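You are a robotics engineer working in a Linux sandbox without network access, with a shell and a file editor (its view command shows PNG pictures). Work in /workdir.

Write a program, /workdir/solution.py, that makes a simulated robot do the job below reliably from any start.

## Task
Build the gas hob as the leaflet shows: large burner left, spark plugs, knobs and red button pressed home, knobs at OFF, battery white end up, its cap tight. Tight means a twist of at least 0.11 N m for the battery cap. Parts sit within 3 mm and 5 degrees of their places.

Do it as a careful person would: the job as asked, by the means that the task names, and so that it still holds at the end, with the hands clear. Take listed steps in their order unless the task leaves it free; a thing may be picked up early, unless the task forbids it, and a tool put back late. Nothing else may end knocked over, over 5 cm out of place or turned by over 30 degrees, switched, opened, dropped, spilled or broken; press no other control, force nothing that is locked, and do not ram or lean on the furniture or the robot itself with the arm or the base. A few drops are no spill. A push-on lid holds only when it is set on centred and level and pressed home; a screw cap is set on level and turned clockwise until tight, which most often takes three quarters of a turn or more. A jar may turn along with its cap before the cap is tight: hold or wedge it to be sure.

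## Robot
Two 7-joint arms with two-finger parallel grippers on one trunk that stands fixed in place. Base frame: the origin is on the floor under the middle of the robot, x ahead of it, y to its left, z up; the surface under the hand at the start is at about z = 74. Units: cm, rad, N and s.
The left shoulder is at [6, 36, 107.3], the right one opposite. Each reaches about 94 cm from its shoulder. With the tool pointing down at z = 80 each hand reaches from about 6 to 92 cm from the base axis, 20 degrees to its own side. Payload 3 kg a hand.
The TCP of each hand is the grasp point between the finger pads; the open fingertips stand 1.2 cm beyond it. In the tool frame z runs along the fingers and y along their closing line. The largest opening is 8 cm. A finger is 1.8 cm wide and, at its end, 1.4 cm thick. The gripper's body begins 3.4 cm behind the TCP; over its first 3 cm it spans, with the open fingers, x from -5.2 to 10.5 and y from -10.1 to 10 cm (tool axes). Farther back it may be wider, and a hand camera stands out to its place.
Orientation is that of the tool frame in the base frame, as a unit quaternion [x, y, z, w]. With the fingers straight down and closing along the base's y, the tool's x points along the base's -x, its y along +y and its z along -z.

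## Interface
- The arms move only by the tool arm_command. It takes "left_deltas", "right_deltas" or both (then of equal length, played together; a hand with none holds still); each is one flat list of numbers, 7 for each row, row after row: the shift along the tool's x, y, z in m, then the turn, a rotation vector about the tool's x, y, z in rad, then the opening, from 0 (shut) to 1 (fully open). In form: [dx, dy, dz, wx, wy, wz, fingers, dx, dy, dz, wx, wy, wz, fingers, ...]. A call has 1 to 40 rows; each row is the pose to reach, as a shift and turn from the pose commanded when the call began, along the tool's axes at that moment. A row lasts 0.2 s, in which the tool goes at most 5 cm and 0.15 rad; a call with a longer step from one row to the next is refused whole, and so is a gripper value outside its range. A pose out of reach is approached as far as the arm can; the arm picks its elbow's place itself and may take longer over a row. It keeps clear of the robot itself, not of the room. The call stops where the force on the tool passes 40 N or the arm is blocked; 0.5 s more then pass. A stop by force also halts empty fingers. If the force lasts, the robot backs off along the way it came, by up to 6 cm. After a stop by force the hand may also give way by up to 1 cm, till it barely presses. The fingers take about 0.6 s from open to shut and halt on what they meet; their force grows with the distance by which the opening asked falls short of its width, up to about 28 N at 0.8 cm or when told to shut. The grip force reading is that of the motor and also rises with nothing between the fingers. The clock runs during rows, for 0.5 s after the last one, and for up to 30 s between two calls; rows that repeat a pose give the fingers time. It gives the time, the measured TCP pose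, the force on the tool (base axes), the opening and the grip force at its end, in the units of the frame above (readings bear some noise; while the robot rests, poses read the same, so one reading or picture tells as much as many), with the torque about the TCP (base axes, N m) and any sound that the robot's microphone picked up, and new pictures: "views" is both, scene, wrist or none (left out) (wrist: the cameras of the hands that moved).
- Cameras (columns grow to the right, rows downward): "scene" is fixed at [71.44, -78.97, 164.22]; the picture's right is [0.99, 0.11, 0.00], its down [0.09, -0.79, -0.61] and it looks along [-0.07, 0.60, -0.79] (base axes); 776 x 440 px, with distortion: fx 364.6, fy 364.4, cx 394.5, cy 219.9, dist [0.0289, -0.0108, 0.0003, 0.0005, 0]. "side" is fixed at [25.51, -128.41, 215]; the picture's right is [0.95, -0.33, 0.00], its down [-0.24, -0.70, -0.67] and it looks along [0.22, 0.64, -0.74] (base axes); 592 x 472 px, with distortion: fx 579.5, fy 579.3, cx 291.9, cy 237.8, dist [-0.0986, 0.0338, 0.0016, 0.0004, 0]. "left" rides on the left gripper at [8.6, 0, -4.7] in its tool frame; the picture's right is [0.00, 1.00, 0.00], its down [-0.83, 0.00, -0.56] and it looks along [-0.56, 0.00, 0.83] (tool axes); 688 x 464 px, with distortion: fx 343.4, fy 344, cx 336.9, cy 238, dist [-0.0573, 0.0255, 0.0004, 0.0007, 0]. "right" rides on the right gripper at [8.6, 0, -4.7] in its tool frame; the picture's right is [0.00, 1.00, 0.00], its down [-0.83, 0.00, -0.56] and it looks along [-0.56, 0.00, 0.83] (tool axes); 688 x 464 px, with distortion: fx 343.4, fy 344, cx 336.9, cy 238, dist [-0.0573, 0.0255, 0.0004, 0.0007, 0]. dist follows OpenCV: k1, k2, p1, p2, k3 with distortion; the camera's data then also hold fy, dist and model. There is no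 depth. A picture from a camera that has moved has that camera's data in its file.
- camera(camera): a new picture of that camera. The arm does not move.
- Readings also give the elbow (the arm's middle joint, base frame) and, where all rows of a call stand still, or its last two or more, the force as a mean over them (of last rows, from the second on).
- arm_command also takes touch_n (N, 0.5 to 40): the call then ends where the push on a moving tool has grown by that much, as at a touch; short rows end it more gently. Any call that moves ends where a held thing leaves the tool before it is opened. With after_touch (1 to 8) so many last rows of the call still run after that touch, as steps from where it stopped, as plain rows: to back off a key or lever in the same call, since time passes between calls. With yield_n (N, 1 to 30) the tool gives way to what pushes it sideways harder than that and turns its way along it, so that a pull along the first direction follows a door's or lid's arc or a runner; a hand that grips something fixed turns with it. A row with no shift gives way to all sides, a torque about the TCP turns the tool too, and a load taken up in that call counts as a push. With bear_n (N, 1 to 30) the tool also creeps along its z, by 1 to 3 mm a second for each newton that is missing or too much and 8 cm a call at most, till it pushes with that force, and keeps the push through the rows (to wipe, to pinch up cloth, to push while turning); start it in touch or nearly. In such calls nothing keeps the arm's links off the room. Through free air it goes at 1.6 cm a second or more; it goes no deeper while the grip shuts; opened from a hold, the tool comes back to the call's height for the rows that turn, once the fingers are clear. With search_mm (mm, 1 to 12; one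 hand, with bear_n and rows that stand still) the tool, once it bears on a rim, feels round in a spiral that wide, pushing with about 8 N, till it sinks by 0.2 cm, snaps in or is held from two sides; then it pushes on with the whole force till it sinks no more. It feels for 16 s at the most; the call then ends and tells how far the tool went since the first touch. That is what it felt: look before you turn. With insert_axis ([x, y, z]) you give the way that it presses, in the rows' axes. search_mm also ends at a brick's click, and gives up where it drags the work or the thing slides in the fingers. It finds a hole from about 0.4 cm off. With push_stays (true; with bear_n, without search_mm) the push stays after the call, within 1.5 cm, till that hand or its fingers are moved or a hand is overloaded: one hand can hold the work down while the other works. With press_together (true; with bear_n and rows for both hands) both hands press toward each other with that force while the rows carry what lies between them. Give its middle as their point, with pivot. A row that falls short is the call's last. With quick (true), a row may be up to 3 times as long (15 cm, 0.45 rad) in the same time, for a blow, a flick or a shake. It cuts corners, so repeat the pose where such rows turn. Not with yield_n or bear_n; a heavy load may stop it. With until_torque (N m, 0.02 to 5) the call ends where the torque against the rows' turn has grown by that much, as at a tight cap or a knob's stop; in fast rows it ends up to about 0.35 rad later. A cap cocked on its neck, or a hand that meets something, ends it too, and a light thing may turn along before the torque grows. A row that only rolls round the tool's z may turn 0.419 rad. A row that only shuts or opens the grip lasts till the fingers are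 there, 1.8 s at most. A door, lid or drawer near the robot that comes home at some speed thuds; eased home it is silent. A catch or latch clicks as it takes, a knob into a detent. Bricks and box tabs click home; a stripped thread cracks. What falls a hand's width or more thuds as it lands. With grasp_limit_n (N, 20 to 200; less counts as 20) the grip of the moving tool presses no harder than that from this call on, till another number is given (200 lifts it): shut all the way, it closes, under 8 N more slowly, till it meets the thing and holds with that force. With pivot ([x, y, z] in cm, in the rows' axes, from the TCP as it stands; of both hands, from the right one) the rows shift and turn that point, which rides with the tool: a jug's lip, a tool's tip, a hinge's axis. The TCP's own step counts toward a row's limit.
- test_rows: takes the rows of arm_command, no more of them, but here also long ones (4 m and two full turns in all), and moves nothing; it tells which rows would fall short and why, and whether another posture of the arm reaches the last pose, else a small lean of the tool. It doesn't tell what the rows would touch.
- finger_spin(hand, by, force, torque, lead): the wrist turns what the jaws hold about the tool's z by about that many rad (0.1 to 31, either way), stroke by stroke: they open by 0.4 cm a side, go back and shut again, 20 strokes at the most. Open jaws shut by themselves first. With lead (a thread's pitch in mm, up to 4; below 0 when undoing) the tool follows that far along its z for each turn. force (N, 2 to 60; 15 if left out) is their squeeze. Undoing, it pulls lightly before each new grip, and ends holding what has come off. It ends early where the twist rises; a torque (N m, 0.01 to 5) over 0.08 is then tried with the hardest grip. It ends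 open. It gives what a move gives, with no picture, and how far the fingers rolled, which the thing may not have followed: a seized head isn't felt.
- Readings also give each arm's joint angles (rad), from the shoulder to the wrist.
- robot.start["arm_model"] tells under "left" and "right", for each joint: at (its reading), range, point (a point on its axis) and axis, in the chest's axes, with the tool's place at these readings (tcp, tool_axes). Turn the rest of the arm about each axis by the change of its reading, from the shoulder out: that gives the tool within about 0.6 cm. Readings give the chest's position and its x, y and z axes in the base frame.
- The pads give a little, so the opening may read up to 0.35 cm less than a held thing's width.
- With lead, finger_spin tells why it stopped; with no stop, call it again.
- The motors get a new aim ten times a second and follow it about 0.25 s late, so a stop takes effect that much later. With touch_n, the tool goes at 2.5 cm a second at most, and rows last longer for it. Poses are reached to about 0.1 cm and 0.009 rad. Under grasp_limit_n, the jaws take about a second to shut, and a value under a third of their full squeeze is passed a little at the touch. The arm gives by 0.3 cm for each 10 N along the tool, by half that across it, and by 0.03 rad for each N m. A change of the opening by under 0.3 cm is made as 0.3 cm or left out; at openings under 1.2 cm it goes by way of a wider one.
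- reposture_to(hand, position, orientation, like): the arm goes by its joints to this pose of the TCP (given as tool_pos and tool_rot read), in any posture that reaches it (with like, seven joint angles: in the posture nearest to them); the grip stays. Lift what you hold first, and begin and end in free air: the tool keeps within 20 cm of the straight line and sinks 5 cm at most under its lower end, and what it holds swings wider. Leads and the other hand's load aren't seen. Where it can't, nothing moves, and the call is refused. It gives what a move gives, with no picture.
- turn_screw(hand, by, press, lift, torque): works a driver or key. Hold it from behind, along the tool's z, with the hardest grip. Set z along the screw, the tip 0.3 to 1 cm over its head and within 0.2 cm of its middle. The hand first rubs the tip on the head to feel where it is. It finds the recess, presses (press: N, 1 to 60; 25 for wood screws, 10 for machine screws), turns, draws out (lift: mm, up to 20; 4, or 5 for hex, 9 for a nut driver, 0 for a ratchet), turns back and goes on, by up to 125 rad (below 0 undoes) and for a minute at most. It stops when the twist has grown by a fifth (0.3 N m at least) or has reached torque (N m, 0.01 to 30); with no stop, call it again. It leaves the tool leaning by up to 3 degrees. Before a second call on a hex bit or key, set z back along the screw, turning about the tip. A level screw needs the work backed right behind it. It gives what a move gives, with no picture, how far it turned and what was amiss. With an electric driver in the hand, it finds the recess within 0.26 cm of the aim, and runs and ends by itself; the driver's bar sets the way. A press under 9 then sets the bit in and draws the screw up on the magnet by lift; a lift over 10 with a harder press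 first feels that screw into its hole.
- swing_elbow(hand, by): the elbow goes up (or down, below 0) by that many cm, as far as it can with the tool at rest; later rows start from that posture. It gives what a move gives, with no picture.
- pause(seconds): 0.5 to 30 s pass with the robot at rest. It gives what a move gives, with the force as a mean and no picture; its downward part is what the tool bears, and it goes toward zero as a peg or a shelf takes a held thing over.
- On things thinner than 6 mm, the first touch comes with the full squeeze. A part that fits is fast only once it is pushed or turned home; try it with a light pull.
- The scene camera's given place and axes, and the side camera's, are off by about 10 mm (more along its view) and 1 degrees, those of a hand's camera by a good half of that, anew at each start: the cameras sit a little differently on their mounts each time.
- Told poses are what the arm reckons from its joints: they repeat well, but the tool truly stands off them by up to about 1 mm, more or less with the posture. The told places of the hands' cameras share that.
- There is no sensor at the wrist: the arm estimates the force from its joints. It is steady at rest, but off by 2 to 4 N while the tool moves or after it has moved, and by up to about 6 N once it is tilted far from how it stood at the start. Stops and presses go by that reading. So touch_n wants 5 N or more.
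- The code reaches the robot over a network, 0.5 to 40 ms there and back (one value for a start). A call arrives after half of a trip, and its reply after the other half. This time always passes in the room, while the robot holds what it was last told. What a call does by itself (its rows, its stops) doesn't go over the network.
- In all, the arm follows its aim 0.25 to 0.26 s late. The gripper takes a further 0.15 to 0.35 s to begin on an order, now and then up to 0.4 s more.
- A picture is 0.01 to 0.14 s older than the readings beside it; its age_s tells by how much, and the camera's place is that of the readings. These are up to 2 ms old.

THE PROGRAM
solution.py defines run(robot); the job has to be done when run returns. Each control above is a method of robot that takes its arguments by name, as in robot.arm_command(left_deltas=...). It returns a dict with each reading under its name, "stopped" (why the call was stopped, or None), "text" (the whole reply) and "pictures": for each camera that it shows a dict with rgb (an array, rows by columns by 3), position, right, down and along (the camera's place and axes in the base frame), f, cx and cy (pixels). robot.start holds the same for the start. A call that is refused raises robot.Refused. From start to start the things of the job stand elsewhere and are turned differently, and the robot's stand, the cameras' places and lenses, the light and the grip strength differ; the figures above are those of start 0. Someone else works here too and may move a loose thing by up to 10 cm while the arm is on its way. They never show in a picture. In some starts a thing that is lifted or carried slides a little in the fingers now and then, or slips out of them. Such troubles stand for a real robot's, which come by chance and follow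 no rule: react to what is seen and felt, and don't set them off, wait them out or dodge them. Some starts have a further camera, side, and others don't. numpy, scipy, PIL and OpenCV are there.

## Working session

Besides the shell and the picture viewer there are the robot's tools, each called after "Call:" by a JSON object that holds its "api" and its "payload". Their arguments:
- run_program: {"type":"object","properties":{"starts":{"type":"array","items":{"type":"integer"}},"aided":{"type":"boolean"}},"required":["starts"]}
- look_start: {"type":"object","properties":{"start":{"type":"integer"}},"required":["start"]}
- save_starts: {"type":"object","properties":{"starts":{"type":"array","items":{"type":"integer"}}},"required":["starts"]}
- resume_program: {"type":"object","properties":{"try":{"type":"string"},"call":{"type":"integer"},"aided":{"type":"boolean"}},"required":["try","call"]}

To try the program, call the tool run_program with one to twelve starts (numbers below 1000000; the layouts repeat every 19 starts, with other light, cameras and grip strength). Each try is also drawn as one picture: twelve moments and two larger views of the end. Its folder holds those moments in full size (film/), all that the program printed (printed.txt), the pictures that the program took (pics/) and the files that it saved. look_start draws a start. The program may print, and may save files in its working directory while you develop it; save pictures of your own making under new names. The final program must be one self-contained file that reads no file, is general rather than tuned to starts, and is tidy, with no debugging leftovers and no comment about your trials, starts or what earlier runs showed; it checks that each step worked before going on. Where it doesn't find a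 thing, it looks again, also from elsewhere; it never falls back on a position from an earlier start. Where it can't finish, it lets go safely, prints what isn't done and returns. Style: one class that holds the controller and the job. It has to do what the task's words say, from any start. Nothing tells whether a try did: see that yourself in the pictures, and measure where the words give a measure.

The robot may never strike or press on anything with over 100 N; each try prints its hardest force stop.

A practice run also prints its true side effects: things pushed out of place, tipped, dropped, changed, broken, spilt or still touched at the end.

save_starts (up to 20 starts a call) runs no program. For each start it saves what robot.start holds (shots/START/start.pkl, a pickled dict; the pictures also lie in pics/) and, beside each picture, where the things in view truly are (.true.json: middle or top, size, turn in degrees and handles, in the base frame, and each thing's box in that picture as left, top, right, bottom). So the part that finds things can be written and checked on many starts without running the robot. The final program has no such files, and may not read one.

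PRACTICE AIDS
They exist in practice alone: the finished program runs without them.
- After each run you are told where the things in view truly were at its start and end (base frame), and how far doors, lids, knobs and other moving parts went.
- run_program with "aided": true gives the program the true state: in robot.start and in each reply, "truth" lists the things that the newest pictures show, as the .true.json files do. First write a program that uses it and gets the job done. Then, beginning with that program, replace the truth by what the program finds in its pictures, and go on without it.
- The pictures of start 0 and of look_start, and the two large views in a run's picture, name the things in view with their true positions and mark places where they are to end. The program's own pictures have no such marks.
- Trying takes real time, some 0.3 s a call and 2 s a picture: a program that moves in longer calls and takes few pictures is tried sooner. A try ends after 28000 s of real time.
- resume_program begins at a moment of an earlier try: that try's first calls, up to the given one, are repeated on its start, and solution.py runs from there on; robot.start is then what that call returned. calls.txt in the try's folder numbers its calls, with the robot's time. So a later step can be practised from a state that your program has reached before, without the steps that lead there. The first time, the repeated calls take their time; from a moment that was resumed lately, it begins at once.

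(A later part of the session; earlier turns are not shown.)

```bash
cd /workdir && cat src/c_vision.py src/d_survey.py
```

```text
# ---------------------------------------------------------------- pictures

WIDE = (8, 5, 3, 2, 1.5, 1.2)


def make_view(picture):
    """A picture with its lens and the camera's told pose."""
    told = np.eye(4)
    told[:3, :3] = Rotation.from_matrix(np.array([picture[k] for k in ("right", "down", "along")]).T).as_matrix()
    told[:3, 3] = picture["position"]
    rgb = cv2.GaussianBlur(np.asarray(picture["rgb"], np.float32), (0, 0), 0.7)
    lens = np.array([[picture["f"], 0, picture["cx"]], [0, picture.get("fy", picture["f"]), picture["cy"]], [0, 0, 1]])
    grain = float(np.median(np.linalg.norm(np.diff(cv2.blur(rgb, (1, 3))[::4], axis=1), axis=2)))
    return Record(rgb=rgb, lens=lens, dist=np.array(picture.get("dist", np.zeros(5)), float), told=told, pose=told,
                  grain=grain, screens=[])


def project(view, points, camera=None):
    q = moved(inverse(view.pose if camera is None else camera), points)
    depth = np.maximum(q[..., 2], 0.01)
    x, y = np.clip(q[..., 0] / depth, -3, 3), np.clip(q[..., 1] / depth, -3, 3)
    k1, k2, p1, p2, k3 = view.dist
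    r2 = np.minimum(x * x + y * y, 2.5)
    radial = 1 + r2 * (k1 + r2 * (k2 + r2 * k3))
    u = x * radial + 2 * p1 * x * y + p2 * (r2 + 2 * x * x)
    v = y * radial + p1 * (r2 + 2 * y * y) + 2 * p2 * x * y
    return np.stack([u * view.lens[0, 0] + view.lens[0, 2], v * view.lens[1, 1] + view.lens[1, 2]], axis=-1)


def rays(view, pixels):
    plain = cv2.undistortPoints(np.array(pixels, float).reshape(-1, 1, 2), view.lens, view.dist).reshape(-1, 2)
    return np.c_[plain, np.ones(len(plain))] @ view.pose[:3, :3].T


def at_height(view, pixels, z):
    way = rays(view, pixels)
    return view.pose[:3, 3] + way * (z - view.pose[2, 3]) / np.minimum(way[:, 2:], -1e-3)


def inside(view, pixels, margin=3):
    rows, columns = view.rgb.shape[:2]
    return ((pixels >= margin) & (pixels < [columns - margin, rows - margin])).all(axis=-1)


def sample(image, pixels):
    pixels = np.asarray(pixels, np.float32)
    grid = pixels if pixels.ndim == 3 else pixels[:, None]
    values = cv2.remap(image, grid, None, cv2.INTER_CUBIC, borderMode=cv2.BORDER_REPLICATE)
    return values if pixels.ndim == 3 else values[:, 0]


def unscreened(view, points, others=(), camera=None):
    """Which points are in the picture and behind neither the fingers nor the other (shape, pose) pairs."""
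    camera = view.pose if camera is None else camera
    free = inside(view, project(view, points, camera))
    for shape, pose in [*view.screens, *others]:
        back = inverse(pose)
        free[free] = ~hidden(shape, moved(back, points[free]), moved(back, camera[:3, 3]), 0.15)
    return free


def expected(view, shape, pose, others=(), camera=None):
    """The model edges that the picture should show: their mask, model points, pixels and pixel normals."""
    camera = view.pose if camera is None else camera
    marks, seen = outline(shape, moved(inverse(pose), camera[:3, 3]))
    seen[seen] = unscreened(view, moved(pose, marks[seen, :3]), others, camera)
    marks = marks[seen]
    pixels = project(view, moved(pose, marks[:, :3]), camera)
    along = unit(project(view, moved(pose, marks[:, :3] + 0.01 * marks[:, 3:]), camera) - pixels)
    return seen, marks[:, :3], pixels, along[:, ::-1] * [1, -1]


def nearest_edges(view, pixels, normals, reach):
    """Offset to the likeliest picture edge along each normal, and its contrast from 0 to 1."""
    if not len(pixels):
        return np.zeros(0), np.zeros(0)
    steps = np.arange(-np.ceil(reach) - 1.5, np.ceil(reach) + 1.6, 0.5)
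    grid = pixels[:, None] + steps[:, None] * normals[:, None]
    sideways = (normals[:, ::-1] * [1, -1])[:, None]
    colours = sum(sample(view.rgb, grid + k * sideways) for k in (-1, 0, 1)) / 3
    slope = np.linalg.norm(colours[:, 2:] - colours[:, :-2], axis=2)
    slope = (slope - 1.6 * view.grain) / (colours.mean(axis=(1, 2))[:, None] + 50)
    before, here, after = slope[:, :-2], slope[:, 1:-1], slope[:, 2:]
    offset = steps[2:-2] + 0.25 * (before - after) / np.minimum(before - 2 * here + after, -1e-9)
    contrast = np.where((here >= before) & (here > after), np.clip(here / 0.03, 0, 1), 0)
    worth = contrast * (np.abs(here) + 0.05) ** 0.5 * np.exp(-(np.clip(offset, -99, 99) / reach) ** 2)
    best = np.arange(len(pixels)), worth.argmax(axis=1)
    return np.clip(offset[best], -reach - 1, reach + 1), contrast[best]


def solve(scene, start, spread, reaches=(3, 2, 1.5, 1.2)):
    """Fit parameters to picture edges.

    scene(x) lists (view, camera pose, shape, pose, others); spread is each parameter's prior doubt.
    """
    start, spread = np.array(start, float), np.array(spread, float)
    x = start.copy()
    for reach in reaches:
        found = []
        for view, camera, shape, pose, others in scene(x):
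            _, points, pixels, normals = expected(view, shape, pose, others, camera)
            offset, contrast = nearest_edges(view, pixels, normals, reach)
            found.append((points, pixels + offset[:, None] * normals, normals, contrast))

        def misses(at):
            return np.concatenate([((project(view, moved(pose, points), camera) - goal) * normals).sum(axis=1)
                                   for (view, camera, _, pose, _), (points, goal, normals, _) in zip(scene(at), found)])

        contrast = np.concatenate([f[3] for f in found])
        miss = misses(x)
        slopes = np.array([(misses(x + 1e-4 * e) - miss) / 1e-4 for e in np.eye(len(x))]).T
        step = np.zeros(len(x))
        for _ in range(5):
            weight = contrast / (1 + ((miss + slopes @ step) / (0.35 * reach)) ** 2) ** 2
            step = -np.linalg.solve(slopes.T @ (weight[:, None] * slopes) + np.diag(spread ** -2.0),
                                    slopes.T @ (weight * miss) + (x - start) / spread ** 2)
        x += step
    return x


def agreement(view, shape, pose, others=(), tolerance=1.0):
    """The share of the expected edges that the picture shows, and how many are expected."""
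    _, _, pixels, normals = expected(view, shape, pose, others)
    offset, contrast = nearest_edges(view, pixels, normals, 1.2 * tolerance)
    return float((contrast * np.exp(-(offset / tolerance) ** 4)).sum() / max(len(pixels), 1)), len(pixels)


def clear_pixels(view):
    """Mask of the pixels that the fingers leave free."""
    mask = np.ones(view.rgb.shape[:2], np.float32)
    for shape, pose in view.screens:
        for into, corner in shape.boxes:
            points = moved(pose @ inverse(into), [corner[i, (0, 1, 2)] for i in np.ndindex(2, 2, 2)])
            cv2.fillConvexPoly(mask, cv2.convexHull(project(view, points).astype(np.int32)), 0)
    return cv2.erode(mask, np.ones((9, 9)), borderValue=0)


def from_above(view, centre, half, cell):
    """The picture laid on the level plane through centre (rows along x), and where that is known."""
    steps = np.arange(-int(half / cell), int(half / cell) + 1) * cell
    points = np.stack(np.broadcast_arrays(centre[0] + steps[:, None], centre[1] + steps, centre[2]), axis=-1)
    pixels = project(view, points)
    return sample(view.rgb, pixels), sample(view.clear, pixels) > 0.9


def edge_maps(image, known, blur):
    """Edge evidence for eight directions of the normal."""
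    light = cv2.blur(image.mean(axis=2), (7, 7)) + 50
    dx, dy = (cv2.Sobel(image, cv2.CV_32F, a, b, scale=1 / 8) for a, b in ((0, 1), (1, 0)))
    xx, yy, xy = ((a * b).sum(axis=2) for a, b in ((dx, dx), (dy, dy), (dx, dy)))
    angles = np.arange(8) * np.pi / 8
    slopes = [np.sqrt(np.maximum(xx * c * c + yy * s * s + 2 * xy * c * s, 0)) / light
              for c, s in zip(np.cos(angles).tolist(), np.sin(angles).tolist())]
    maps = []
    for k in range(8):
        lead = np.maximum(slopes[k] - slopes[(k + 4) % 8] - 0.004, 0)
        evidence = lead / (0.6 * cv2.dilate(lead, np.ones((5, 5))) + 0.4 * lead + 0.012)
        evidence = cv2.GaussianBlur(evidence, (0, 0), blur) - 0.5 * cv2.blur(evidence, (15, 15))
        maps.append(np.where(known, evidence, 0.05).astype(np.float32))
    return np.array(maps)


def scan(view, centre, radius, trials, blur=0.7, keep=1):
    """Slide each trial, a (shape, pose near centre), over the level plane; the best (score, pose) of each."""
    eye = view.pose[:3, 3]
    cell = max(1.1 * np.linalg.norm(eye - centre) / view.lens[0, 0], 0.09)
    prints = []
    for shape, pose in trials:
        marks, seen = outline(shape, moved(inverse(pose), eye))
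        marks = marks[seen][::max(1, seen.sum() // 160)]
        ends = [moved(pose, marks[:, :3] + k * marks[:, 3:]) - eye for k in (0, 0.01)]
        a, b = ((eye + e * (centre[2] - eye[2]) / np.minimum(e[:, 2:], -0.01) - centre)[:, :2] / cell for e in ends)
        sides = np.rint(np.arctan2(*(b - a).T[::-1]) * 8 / np.pi + 4).astype(int) % 8
        prints.append((np.rint(np.clip(a, -22 / cell, 22 / cell)).astype(int), sides))
    slide = int(radius / cell) + 1
    size = max(np.abs(spots).max() for spots, _ in prints)
    maps = edge_maps(*from_above(view, centre, (size + slide + 0.5) * cell, cell), blur)
    windows = np.lib.stride_tricks.sliding_window_view(maps, (2 * slide + 1,) * 2, axis=(1, 2))
    found = []
    for (spots, sides), (_, pose) in zip(prints, trials):
        score = sum(windows[k, i, j] for k, (i, j) in zip(sides, spots + size)) / len(sides)
        middle = (eye[2] - pose[2, 3]) / (eye[2] - centre[2])
        for _ in range(keep):
            i, j = np.unravel_index(score.argmax(), score.shape)
            found.append((float(score[i, j]), shift((i - slide) * cell * middle, (j - slide) * cell * middle) @ pose))
            score[max(i - 8, 0):i + 9, max(j - 8, 0):j + 9] = -1
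    return found


def best_of(found):
    return max(found, key=lambda entry: entry[0])


def fit_pose(views, shape, pose, spread, others=(), reaches=(3, 2, 1.5, 1.2)):
    """Refine a pose; spread is its doubt along and about its own axes, 0 where it is known."""
    free = np.nonzero(spread)[0]

    def posed(x):
        six = np.zeros(6)
        six[free] = x
        return pose @ twist(six)

    def scene(x):
        at = posed(x)
        return [(view, view.pose, shape, at, others) for view in views]

    return posed(solve(scene, np.zeros(len(free)), np.array(spread)[free], reaches))


def find_hob(view, guess, radius, yaws, heights):
    """The hob's pose as this picture alone shows it, and how well it fits."""
    found = []
    for height in heights:
        level = shift(z=height) @ guess
        found += scan(view, level[:3, 3], radius, [(HOB, level @ turn(z=yaw)) for yaw in yaws], blur=1.2)
    found.sort(key=lambda entry: -entry[0])
    poses = [fit_pose([view], HOB, pose, (1, 1, 1, 0.02, 0.02, 0.05), reaches=(6, 4, 3, 2, 1.5, 1.2))
             for _, pose in found[:3]]
    return best_of([(agreement(view, HOB, pose)[0], pose) for pose in poses])


def shades(rgb):
    """Green over red, green over blue and brightness, all as logarithms."""
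    red, green, blue = np.moveaxis(np.log(np.maximum(rgb, 0) + 12), -1, 0)
    return np.stack([green - red, green - blue, green], axis=-1)


def silhouette(view, shape, pose):
    """Mask of the pixels that the shape covers."""
    mask = np.zeros(view.rgb.shape[:2], np.uint8)
    corners = [moved(inverse(into), [c[i, (0, 1, 2)] for i in np.ndindex(2, 2, 2)]) for into, c in shape.boxes]
    points = moved(pose, np.vstack([shape.marks[:, :3], *corners]))
    pixels = project(view, points)
    low = np.clip(pixels.min(axis=0) - 8, 0, mask.shape[::-1]).astype(int)
    high = np.clip(pixels.max(axis=0) + 8, 0, mask.shape[::-1]).astype(int)
    size = high - low
    if size.min() > 1:
        count = np.maximum(size // (1 + size.max() // 130), 1)
        grid = np.meshgrid(*[low[k] + (np.arange(count[k]) + 0.5) * size[k] / count[k] - 0.5 for k in (0, 1)])
        far = view.pose[:3, 3] + 150 * rays(view, np.stack(grid, axis=-1))
        back = inverse(pose)
        hit = hidden(shape, moved(back, far), moved(back, view.pose[:3, 3])).reshape(count[::-1])
        mask[low[1]:high[1], low[0]:high[0]] = cv2.resize(hit.astype(np.float32), tuple(size.tolist())) > 0.5
    return mask


def calibration(views, hob):
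    """The camera's offset on its mount and the hob's pose that fit all the views of one hand."""
    points, x = HOB.marks[::25, :3], np.zeros(10)
    for radius, yaws, heights, least in ((5, (-3, -1.5, 0, 1.5, 3), (-2, -1, 0, 1, 2), 0.5),
                                         (1.5, (-1, 0, 1), (-0.4, 0, 0.4), 0.6)):
        fits = [(view, *find_hob(view, hob @ flat(*x[6:]), radius, np.multiply(yaws, DEG), heights)) for view in views]
        good = [(view, inverse(view.pose) @ pose) for view, score, pose in fits if score > least]

        def misses(x):
            gaps = [moved(twist(x[:6]) @ seen, points) - moved(inverse(view.told) @ hob @ flat(*x[6:]), points)
                    for view, seen in good]
            return np.r_[np.ravel(gaps), x * [0.1, 0.1, 0.1, 5, 5, 5, 0, 0, 3, 0]]

        x = least_squares(misses, x, loss="soft_l1", f_scale=0.1).x
        for view in views:
            view.pose = view.told @ twist(x[:6])
            view.clear = clear_pixels(view)
    if len(good) < 4:
        raise Setback("the hand camera could not be calibrated on the hob")

    def scene(x):
        return [(view, shift(*x[10 + 3 * k:13 + 3 * k]) @ view.told @ twist(x[:6]), HOB, hob @ flat(*x[6:10]), ())
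                for k, view in enumerate(views)]

    x = solve(scene, np.r_[x[:8], 0, x[9], np.zeros(3 * len(views))],
              np.r_[1, 1, 1, 0.1, 0.1, 0.1, 1, 1, 0.02, 0.1, np.full(3 * len(views), 0.02)], (4, 3, 2, 1.5, 1.2))
    return twist(x[:6]), hob @ flat(*x[6:10])
# ---------------------------------------------------------------- finding things on the table

TINTS = {"table": 0, "pale": 1, "dark": 2, "warm": 3, "red": 4, "green": 5}
CELL = 0.25
ORIGIN, CELLS = np.array([10.0, -100.0]), (440, 800)


def table_shade(view, points, hob, default):
    """The table's colour in this picture, from the greener half of the given points on it."""
    points = points[unscreened(view, points, [(HOB_BODY, hob)])] if len(points) else points
    if len(points) < 40:
        return default
    values = shades(sample(view.rgb, project(view, points)))
    return np.median(values[values[:, 0] >= np.percentile(values[:, 0], 40)], axis=0)


def tints_of(view, table):
    redness, blueness, light = np.moveaxis(shades(view.rgb) - table, -1, 0) * np.reshape([-1, -1, 1], (3, 1, 1))
    green = grown(cv2.erode((redness < -0.13).astype(np.uint8), np.ones((2, 2))), 2) > 0
    rules = [("green", green), ("table", (redness < 0.07) & (light > -1.25)), ("red", redness > 0.65),
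             ("warm", (redness > 0.2) & (blueness < -0.17)), ("dark", light < -0.52)]
    return np.select([rule for _, rule in rules], [TINTS[name] for name, _ in rules], TINTS["pale"]).astype(np.uint8)


def grown(mask, cells):
    size = 2 * int(round(cells)) + 1
    return cv2.dilate(mask, cv2.getStructuringElement(cv2.MORPH_ELLIPSE, (size, size)))


def cell_points(z):
    x, y = (ORIGIN[k] + (np.arange(CELLS[k]) + 0.5) * CELL for k in (0, 1))
    return np.stack(np.broadcast_arrays(x[:, None], y, z), axis=-1)


def cell_of(points):
    index = np.clip((np.asarray(points)[..., :2] - ORIGIN) / CELL, 0, np.subtract(CELLS, 1)).astype(int)
    return index[..., 0], index[..., 1]


def bare_cells(view, z):
    """The cells of the table's plane in which this picture shows bare table."""
    points = cell_points(z)
    bare = cv2.erode(((view.tints == TINTS["table"]) * view.clear).astype(np.float32), np.ones((3, 3)))
    ahead = moved(inverse(view.pose), points)
    return (sample(bare, project(view, points)) > 0.9) & (np.hypot(*ahead.T[:2]).T < 1.3 * ahead[..., 2])


def in_sight(view, shape, pose, others):
    """The share of a thing's outline that nothing hides."""
    marks, seen = outline(shape, moved(inverse(pose), view.pose[:3, 3]))
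    return unscreened(view, moved(pose, marks[seen, :3]), others).mean()


def likeness(view, name, pose, others):
    """How well a thing of that name at that pose explains the picture, from 0 to 1."""
    sort = KINDS[name]
    tints = view.tints[(silhouette(view, sort.shape, pose) > 0) & (view.clear > 0)]
    if len(tints) < 12:
        return 0.0
    solid = np.clip(((tints != TINTS["table"]).mean() - 0.4) / 0.35, 0, 1)
    coloured = min((tints == TINTS[sort.tint]).mean() / (0.3 if name == "battery" else 0.55), 1)
    return agreement(view, sort.shape, pose, others)[0] * solid * (0.55 + 0.45 * coloured)


def mark_forward(view, name, pose):
    """Turn a knob's pose so that its x runs toward the white mark."""
    if name != "knob" or lean(pose) > 40 * DEG:
        return pose
    along = np.array([(x, y, 2.4) for x in (0.6, 0.9, 1.2) for y in (-0.1, 0, 0.1)])
    ahead, behind = (sample(view.rgb, project(view, moved(pose, along * [k, 1, 1]))).mean() for k in (1, -1))
    return pose if ahead > behind else pose @ turn(z=np.pi)


def shows_turn(name, pose):
    """Whether a turn about the vertical changes how the thing looks."""
    return bool(KINDS[name].period) or abs(pose[2, 2]) < 0.99


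def slide_fit(view, name, pose, others):
    """Refine the place and heading of a thing that rests on something level."""
    def posed(x):
        return shift(x[0], x[1]) @ spun(pose, x[2])

    x = solve(lambda x: [(view, view.pose, KINDS[name].shape, posed(x), others)], np.zeros(3),
              (0.4, 0.4, 0.15 if shows_turn(name, pose) else 1e-4), (5, 3, 2, 1.5, 1.2))
    return mark_forward(view, name, posed(x))


def search(view, name, centre, radius, others):
    """The likeliest (likeness, pose) of a thing that stands upright about centre."""
    sort = KINDS[name]
    yaws = np.arange(0, sort.period or 0.1, {"pan support": 3, "block": 4, "drip bowl": 5}.get(name, 10) * DEG)
    trials = [(sort.shape, flat(*centre, yaw)) for yaw in yaws]
    found = scan(view, np.add(centre, [0, 0, 0.5]), radius, trials, 1.0, 2 if len(yaws) == 1 else 1)
    poses = [slide_fit(view, name, pose, others) for _, pose in sorted(found, key=lambda entry: -entry[0])[:2]]
    return best_of([(likeness(view, name, pose, others), pose) for pose in poses])


def things_in(view, mask, others, names):
    """Explain the patches of the mask by upright things on the table.

    Gives a list of (likeness, name, pose) and the patches, each with the names that its size and colour allow.
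    """
    mask, found, patches = mask.astype(np.uint8), [], []
    for _ in range(30):
        count, labels, stats, _ = cv2.connectedComponentsWithStats(cv2.morphologyEx(mask, cv2.MORPH_OPEN, np.ones((3, 3))))
        if count < 2 or stats[1:, 4].max() < 60:
            break
        patch = labels == 1 + stats[1:, 4].argmax()
        pixels = np.argwhere(patch)[:, ::-1]
        points = at_height(view, pixels, TABLE + 0.7)
        centre, extent = cv2.minEnclosingCircle(points[:, :2].astype(np.float32))
        scale = view.lens[0, 0] / np.linalg.norm(points.mean(axis=0) - view.pose[:3, 3])
        allowed = [name for name in names if (view.tints[patch] == TINTS[KINDS[name].tint]).mean() > 0.04
                   and len(pixels) > 0.5 * (KINDS[name].radius * scale) ** 2 and 0.7 * KINDS[name].radius < extent < 22]
        guesses = [(0.0, None, None)]
        for name in allowed:
            sort = KINDS[name]
            radius = max(extent - sort.radius, 0) + 0.6 * sort.height + 0.5
            score, pose = search(view, name, np.r_[centre, TABLE], radius, others)
            cover = silhouette(view, sort.shape, pose) > 0
            if (cover & patch).sum() > 0.5 * cover.sum():
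                score *= min(in_sight(view, sort.shape, pose, others) + 0.1, 1) * min(0.75 + scale / 40, 1)
                guesses.append((score + 0.15 * (cover & patch).sum() / len(pixels), name, pose))
        score, name, pose = best_of(guesses)
        patches.append(Record(centre=np.r_[centre, TABLE + 0.7], extent=extent, names=allowed))
        if score > 0.6:
            found.append((score, name, pose))
            mask &= 1 - grown(silhouette(view, KINDS[name].shape, pose), 0.3 * scale)
        else:
            mask[patch] = 0
    return found, patches


def distinct(sightings):
    """The best of the sightings that neither overlap nor outnumber their kind."""
    kept = []
    for score, name, pose in sorted(sightings, key=lambda entry: -entry[0]):
        clash = any(apart(pose, other) < 0.7 * (KINDS[name].radius + KINDS[its].radius) for _, its, other in kept)
        if not clash and sum(its == name for _, its, _ in kept) < KINDS[name].count:
            kept.append((score, name, pose))
    return kept


def middle_of(name, pose):
    return moved(pose, [0, 0, KINDS[name].height / 2])


def attitudes(name):
    """Poses about a thing's middle that cover the ways in which it may have fallen."""
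    sort = KINDS[name]
    pace = np.clip(0.5 / max(sort.radius, sort.height / 2), 6 * DEG, 18 * DEG)
    spins = np.arange(0, min(sort.period, np.pi), pace) if sort.period and name != "drip bowl" else [0]
    return [turn(z=way) @ turn(y=tilt) @ turn(z=spin - way) @ shift(z=-sort.height / 2)
            for tilt in np.linspace(0, sort.tumble, int(np.ceil(sort.tumble / pace)) + 1)
            for way in np.linspace(0, 2 * np.pi, int(2 * np.pi * np.sin(tilt) / pace) + 1, endpoint=False)
            for spin in spins]


def fallen_guesses(view, name, centre, radius, levels, others):
    """Distinct poses in which one picture may show a fallen thing, whose middle is near one of the levels."""
    sort, clear = KINDS[name], view.clear.copy()
    for shape, pose in others:
        for pixel in expected(view, shape, pose, others)[2]:
            cv2.circle(clear, np.rint(pixel).astype(int).tolist(), 2, 0, -1)
    unexplained, found, guesses = altered(view, clear=clear), [], []
    for z in levels:
        trials = [(sort.shape, shift(*centre[:2], z) @ attitude) for attitude in attitudes(name)]
        found += scan(unexplained, np.r_[centre[:2], z], radius, trials, 1.0)
    for _, pose in sorted(found, key=lambda entry: -entry[0]):
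        near = [other for other in guesses if np.hypot(*(middle_of(name, pose) - middle_of(name, other))[:2]) < 1.5]
        turns = [angle_between(pose, other) if sort.period else lean(inverse(pose) @ other) for other in near]
        if len(guesses) < 36 and len(near) < 14 and min(turns, default=np.pi) > 0.12 * sort.tumble:
            guesses.append(pose)
    return guesses


def fit_in_space(views, name, pose, others):
    """Refine a pose that the first picture suggests with the help of the second one."""
    sort = KINDS[name]
    spread = (0.5, 0.5, 0.5, 0.3, 0.3, 0.3 * bool(sort.period))
    pose = fit_pose(views[:1], sort.shape, pose, spread, (), (6, 4, 2.5))
    way = unit(middle_of(name, pose) - views[0].pose[:3, 3])
    pose = max((shift(*depth * way) @ pose for depth in np.arange(-5, 5.1, 0.25)),
               key=lambda pose: agreement(views[1], sort.shape, pose, (), 2)[0])
    pose = fit_pose(views, sort.shape, pose, spread, others, (5, 3, 2))
    if name == "drip bowl":
        pose = max((pose @ turn(z=yaw) for yaw in np.arange(0, 360, 4) * DEG),
                   key=lambda pose: sum(agreement(view, sort.shape, pose, others, 2)[0] for view in views))
    pose = fit_pose(views, sort.shape, pose, spread, others, (2, 1.5, 1.2))
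    if not sort.period:
        pose = pose @ turn(z=np.arctan2(pose[2, 1], pose[2, 0]))
    return mark_forward(views[0], name, pose)
```

```bash
cd /workdir && cat src/e_plan.py
```

```text
# ---------------------------------------------------------------- reach and room

def skin(shape, spacing=0.16):
    """Points all over a shape's surface."""
    points = []
    for at, profile in shape.lathes:
        for a, b in zip(profile, np.roll(profile, -1, axis=0)):
            for r, z in np.linspace(a, b, int(np.linalg.norm(b - a) / spacing) + 2):
                angles = np.linspace(0, 2 * np.pi, int(2 * np.pi * r / spacing) + 2)
                points.append(np.c_[at[0] + r * np.cos(angles), at[1] + r * np.sin(angles), z + 0 * angles])
    for into, (low, high) in shape.boxes:
        ticks = [np.linspace(a, b, int((b - a) / spacing) + 2) for a, b in zip(low, high)]
        for axis in range(3):
            faces = np.meshgrid(*[t[[0, -1]] if k == axis else t for k, t in enumerate(ticks)])
            points.append(moved(inverse(into), np.stack(faces, axis=-1).reshape(-1, 3)))
    return np.vstack(points)


def block_skin(blocks, spacing):
    return skin(union(*[box(low, high, bare=True) for low, high in blocks]), spacing)


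SKINS = {name: skin(sort.shape) for name, sort in KINDS.items()}
HOB_SKIN = skin(WHOLE_HOB)
BODY_SKIN = np.vstack([block_skin(BODY_BLOCKS[:4], 0.55), block_skin(BODY_BLOCKS[4:], 1.2)])
WRIST_SKIN = skin(lathe([(0, -7), (4, -6), (7, -1)]), 1.0)


@functools.lru_cache(500)
def finger_skin(*openings):
    return block_skin([block for opening in openings for block in finger_blocks(opening)], 0.45)


OPEN_HAND_SKIN = np.vstack([BODY_SKIN, finger_skin(FULL_OPENING)])
MARGINS = 0.25, 0.5, 1.0


def headroom(heights, pose, points):
    """The least height of the points above the height map."""
    points = moved(pose, points)
    return float((points[:, 2] - heights[cell_of(points)]).min())


def stance(hand, pose):
    """Position, yaw, tilt and roll of the tool, the yaw counted within the wrist's range."""
    yaw, pitch, roll = Rotation.from_matrix((pose @ DOWN)[:3, :3]).as_euler("ZYX")
    middle = bearing(hand, pose) - HANDS[hand] * 45 * DEG
    return np.r_[pose[:3, 3], middle + wrap(yaw - middle), -pitch, roll]


def other_hand(hand):
    return "left" if hand == "right" else "right"


def rest_pose(hand):
    return shift(35, 41 * HANDS[hand], 113) @ aim()


def shoulder(hand):
    return np.array([6.0, 36.0 * HANDS[hand], 107.3])


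def bearing(hand, pose):
    x, y, _ = moved(pose, [0, 0, -20.7]) - shoulder(hand)
    return np.arctan2(y, x)


def wrist_of(hand, pose):
    way = bearing(hand, pose)
    outward = np.array([np.cos(way), np.sin(way), 0])
    return moved(pose, [0, 0, -20.7]) - 8.8 * unit(outward - (outward @ pose[:3, 2]) * pose[:3, 2])


def strain(hand, pose):
    """The cost of holding the tool at a pose; infinite where the arm cannot."""
    way, wrist = bearing(hand, pose), wrist_of(hand, pose)
    stretch = np.linalg.norm(wrist - shoulder(hand))
    rolled = stance(hand, pose)[3] - way
    if not 26 < stretch < 70 or abs(rolled + HANDS[hand] * 45 * DEG) > 150 * DEG:
        return np.inf
    if np.hypot(*(wrist - rest_pose(other_hand(hand))[:3, 3])[:2]) < 23:
        return np.inf
    return 0.25 * rolled ** 2 + 0.1 * max(stretch - 64, 30 - stretch, 0) + 0.003 * stretch


def route(hand, poses, pace):
    """Tool poses along the straight stretches through the given ones, at most pace apart."""
    stances = [stance(hand, pose) for pose in poses]
    steps = []
    for a, b in zip(stances[:-1], stances[1:]):
        count = int(max(np.linalg.norm(b[:3] - a[:3]) / pace, (abs(b[3] - a[3]) + np.hypot(*(b - a)[4:])) / 0.14)) + 1
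        steps += [shift(*s[:3]) @ aim(*s[3:]) for s in np.linspace(a, b, count + 1)[1:]]
    return steps


def looking(point, distance, yaw, tilt):
    """The tool pose from which its camera sees the point in the middle of the picture."""
    camera = aim(yaw, tilt) @ MOUNT
    return shift(*(np.asarray(point) - distance * camera[:3, 2] - camera[:3, 3])) @ aim(yaw, tilt)


# ---------------------------------------------------------------- ways to hold the parts

def grips(tip, width, yaws=(0,), x=0.0, play=1.1, tilts=(0, 10, -10, 20, -20, 30, -30, -40), rough=False):
    """Holds with the fingertips at the height tip of the part.

    A play below 0 spreads the fingers inside the part; a rough hold is too loose to fit it with.
    """
    found = []
    for yaw in yaws:
        for tilt in np.multiply(tilts, DEG):
            pose = shift(x, 0, tip + 0.5 * np.cos(tilt) + 0.9 * abs(np.sin(tilt))) @ aim(yaw * DEG, tilt) @ shift(z=-0.7)
            found.append(Record(pose=pose, width=width, ready=width + play, grip=0.0 if play > 0 else FULL_OPENING,
                                cost=1.5 * rough + 2 * abs(tilt) + 6 * tilt ** 2, rough=rough, fixed=False))
    return found


AROUND = range(0, 360, 15)
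HOLDS = {
    "spark plug": grips(2.0, 0.7, play=1.3),
    "drip bowl": grips(0.32, 7.1, AROUND, play=-1.6, tilts=(0, 8, -8, 16, -16)),
    "large burner base": grips(0.7, 5.3),
    "small burner base": grips(0.7, 4.15),
    "large flame ring": grips(0.15, 5.5),
    "small flame ring": grips(0.15, 4.3),
    "large burner cap": grips(0.13, 5.75),
    "small burner cap": grips(0.13, 4.55),
    "pan support": grips(4.35, 0.6, (0, 180), x=2.95, play=1.2),
    "bezel": grips(0.12, 4.05),
    "knob": grips(1.0, 1.3, (0, 180), play=1.2) + grips(0.15, 3.4, AROUND, tilts=(0, 10, -10), rough=True),
    "battery": grips(3.9, 1.4, play=1.4),
    "battery cap": grips(0.8, 2.95, tilts=(0, 10, -10)),
    "red button": grips(0.15, 2.05),
}


WAISTS = {"spark plug": 2.2, "large burner base": 1.5, "small burner base": 1.5, "large flame ring": 0.7,
          "small flame ring": 0.7, "large burner cap": 0.7, "small burner cap": 0.7, "bezel": 0.5, "knob": 0.55,
          "battery": 3.8, "battery cap": 1.1, "red button": 0.65}


def grabs(name, pose):
    """Holds from above on the waist of a fallen part; they are rough unless the fingers close across its axis."""
    if name not in WAISTS or lean(pose) < 8 * DEG:
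        return []
    waist, points, found = moved(pose, [0, 0, WAISTS[name]]), moved(pose, SKINS[name]), []
    depth = np.clip(waist[2] - points[:, 2].min() - 0.07, 0.25, 0.75)
    for yaw in np.arctan2(pose[1, 2], pose[0, 2]) + np.arange(0, 360, 15) * DEG:
        for tilt in np.array([-50, -45, -38, -28, -15, 0, 10, 20]) * DEG:
            inset = max(depth * abs(np.sin(tilt)), 0.9 - 1.2 * abs(tilt))
            beyond = (depth - inset * abs(np.sin(tilt))) / np.cos(tilt)
            tool = shift(*waist) @ aim(yaw, tilt) @ shift(np.sign(tilt) * (inset - 0.9), 0, beyond - FINGERTIP)
            x, y, _ = np.abs(moved(inverse(tool), points)).T
            askew, width = abs(tool[:3, 1] @ pose[:3, 2]), 2 * y[x < 2].max()
            if width < FULL_OPENING - 1:
                found.append(Record(pose=inverse(pose) @ tool, width=width, ready=min(width + 1.4, FULL_OPENING), grip=0.0,
                                    cost=2 + 2 * abs(tilt) + 3 * askew, rough=askew > 0.02 or name == "knob", fixed=True))
    return found


def let_downs(name, hold):
    """Attitudes about the origin in which a hold can let a part go on a level surface, the most upright first."""
    upright, found = np.arctan2(-hold.pose[2, 0], -hold.pose[2, 2]), []
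    for tilt in np.arange(abs(upright), -9 * DEG, -9 * DEG) * (np.sign(upright) or 1):
        if abs(tilt) < 54 * DEG:
            attitude = aim(0, tilt) @ inverse(hold.pose)
            x, y, _ = middle_of(name, attitude)
            found.append(shift(-x, -y, -moved(attitude, SKINS[name])[:, 2].min()) @ attitude)
    return found


def unrest(name, attitude):
    """The cost of letting a part go in that attitude; a squat part tips upright by itself, a slender one does not."""
    if KINDS[name].slender and lean(attitude) > 4 * DEG:
        return 12 + 5 * abs(lean(attitude) - np.pi / 2)
    return 6 * lean(attitude)


def settled(name, pose):
    """The measured pose, put right where the thing plainly rests on the table or on the hob's plate."""
    if KINDS[name].tumble == 90 * DEG and pose[2, 2] < 0:
        pose = pose @ shift(z=KINDS[name].height) @ turn(y=np.pi)
    lowest = moved(pose, SKINS[name])[:, 2].min()
    for level in (TABLE, TABLE + PLATE):
        if lean(pose) < 5 * DEG and abs(pose[2, 3] - level) < 0.2:
            return flat(*middle_of(name, pose)[:2], level, heading(pose))
        if lean(pose) > 60 * DEG and abs(lowest - level) < 0.3:
            return shift(z=level - lowest) @ pose
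    return pose


def step(name, x, y, z, above, way="set"):
    """A part, its seat in the hob's frame, how far above the seat it is free of the hob, and how it goes on."""
    return Record(name=name, seat=shift(x, y, z), above=above, way=way)


SIZES = (("large", BURNER), ("small", -BURNER))
STEPS = [*[step("spark plug", SOCKET, y, 0.1, 0.8, "press") for _, y in SIZES],
         *[step("drip bowl", 0, y, 0, 3.5) for _, y in SIZES],
         *[step(f"{size} burner base", 0, y, 0.2, 1.7) for size, y in SIZES],
         *[step(f"{size} flame ring", 0, y, 2.1, 0.6) for size, y in SIZES],
         *[step(f"{size} burner cap", 0, y, 2.7, 0.6) for size, y in SIZES],
         *[step("pan support", 0, y, 0, 1.5) for _, y in SIZES],
         *[step("bezel", SPINDLE, y, 0, 2.2) for _, y in SIZES],
         *[step("knob", SPINDLE, y, 0.9, 1.4, "press") for _, y in SIZES],
         step("battery", SPINDLE, 0, -3.8, 4.4, "drop"),
         step("battery cap", SPINDLE, 0, 0, 1.3, "screw"),
         step("red button", SPINDLE, 0, 1.82, 0.7, "press")]
LEFT_TO_GO = {"set": 0, "press": 0, "drop": 0.9, "screw": 0.44}


def variants(name, pose):
    """The poses in which a thing looks the same as in this one."""
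    return [pose @ turn(z=yaw) for yaw in np.arange(0, 2 * np.pi - 0.01, KINDS[name].period or 15 * DEG)]


def misplacement(name, error):
    """How much of the allowed error a part uses up, given its pose counted from its seat."""
    turned = abs(wrap(heading(error), KINDS[name].period)) if KINDS[name].period else 0
    return max(np.hypot(*error[:2, 3]) / 0.28, error[2, 3] / 0.3, max(lean(error), turned) / (4.5 * DEG))


def variant_near(name, pose, other):
    return min(variants(name, pose), key=lambda variant: angle_between(variant, other))
```

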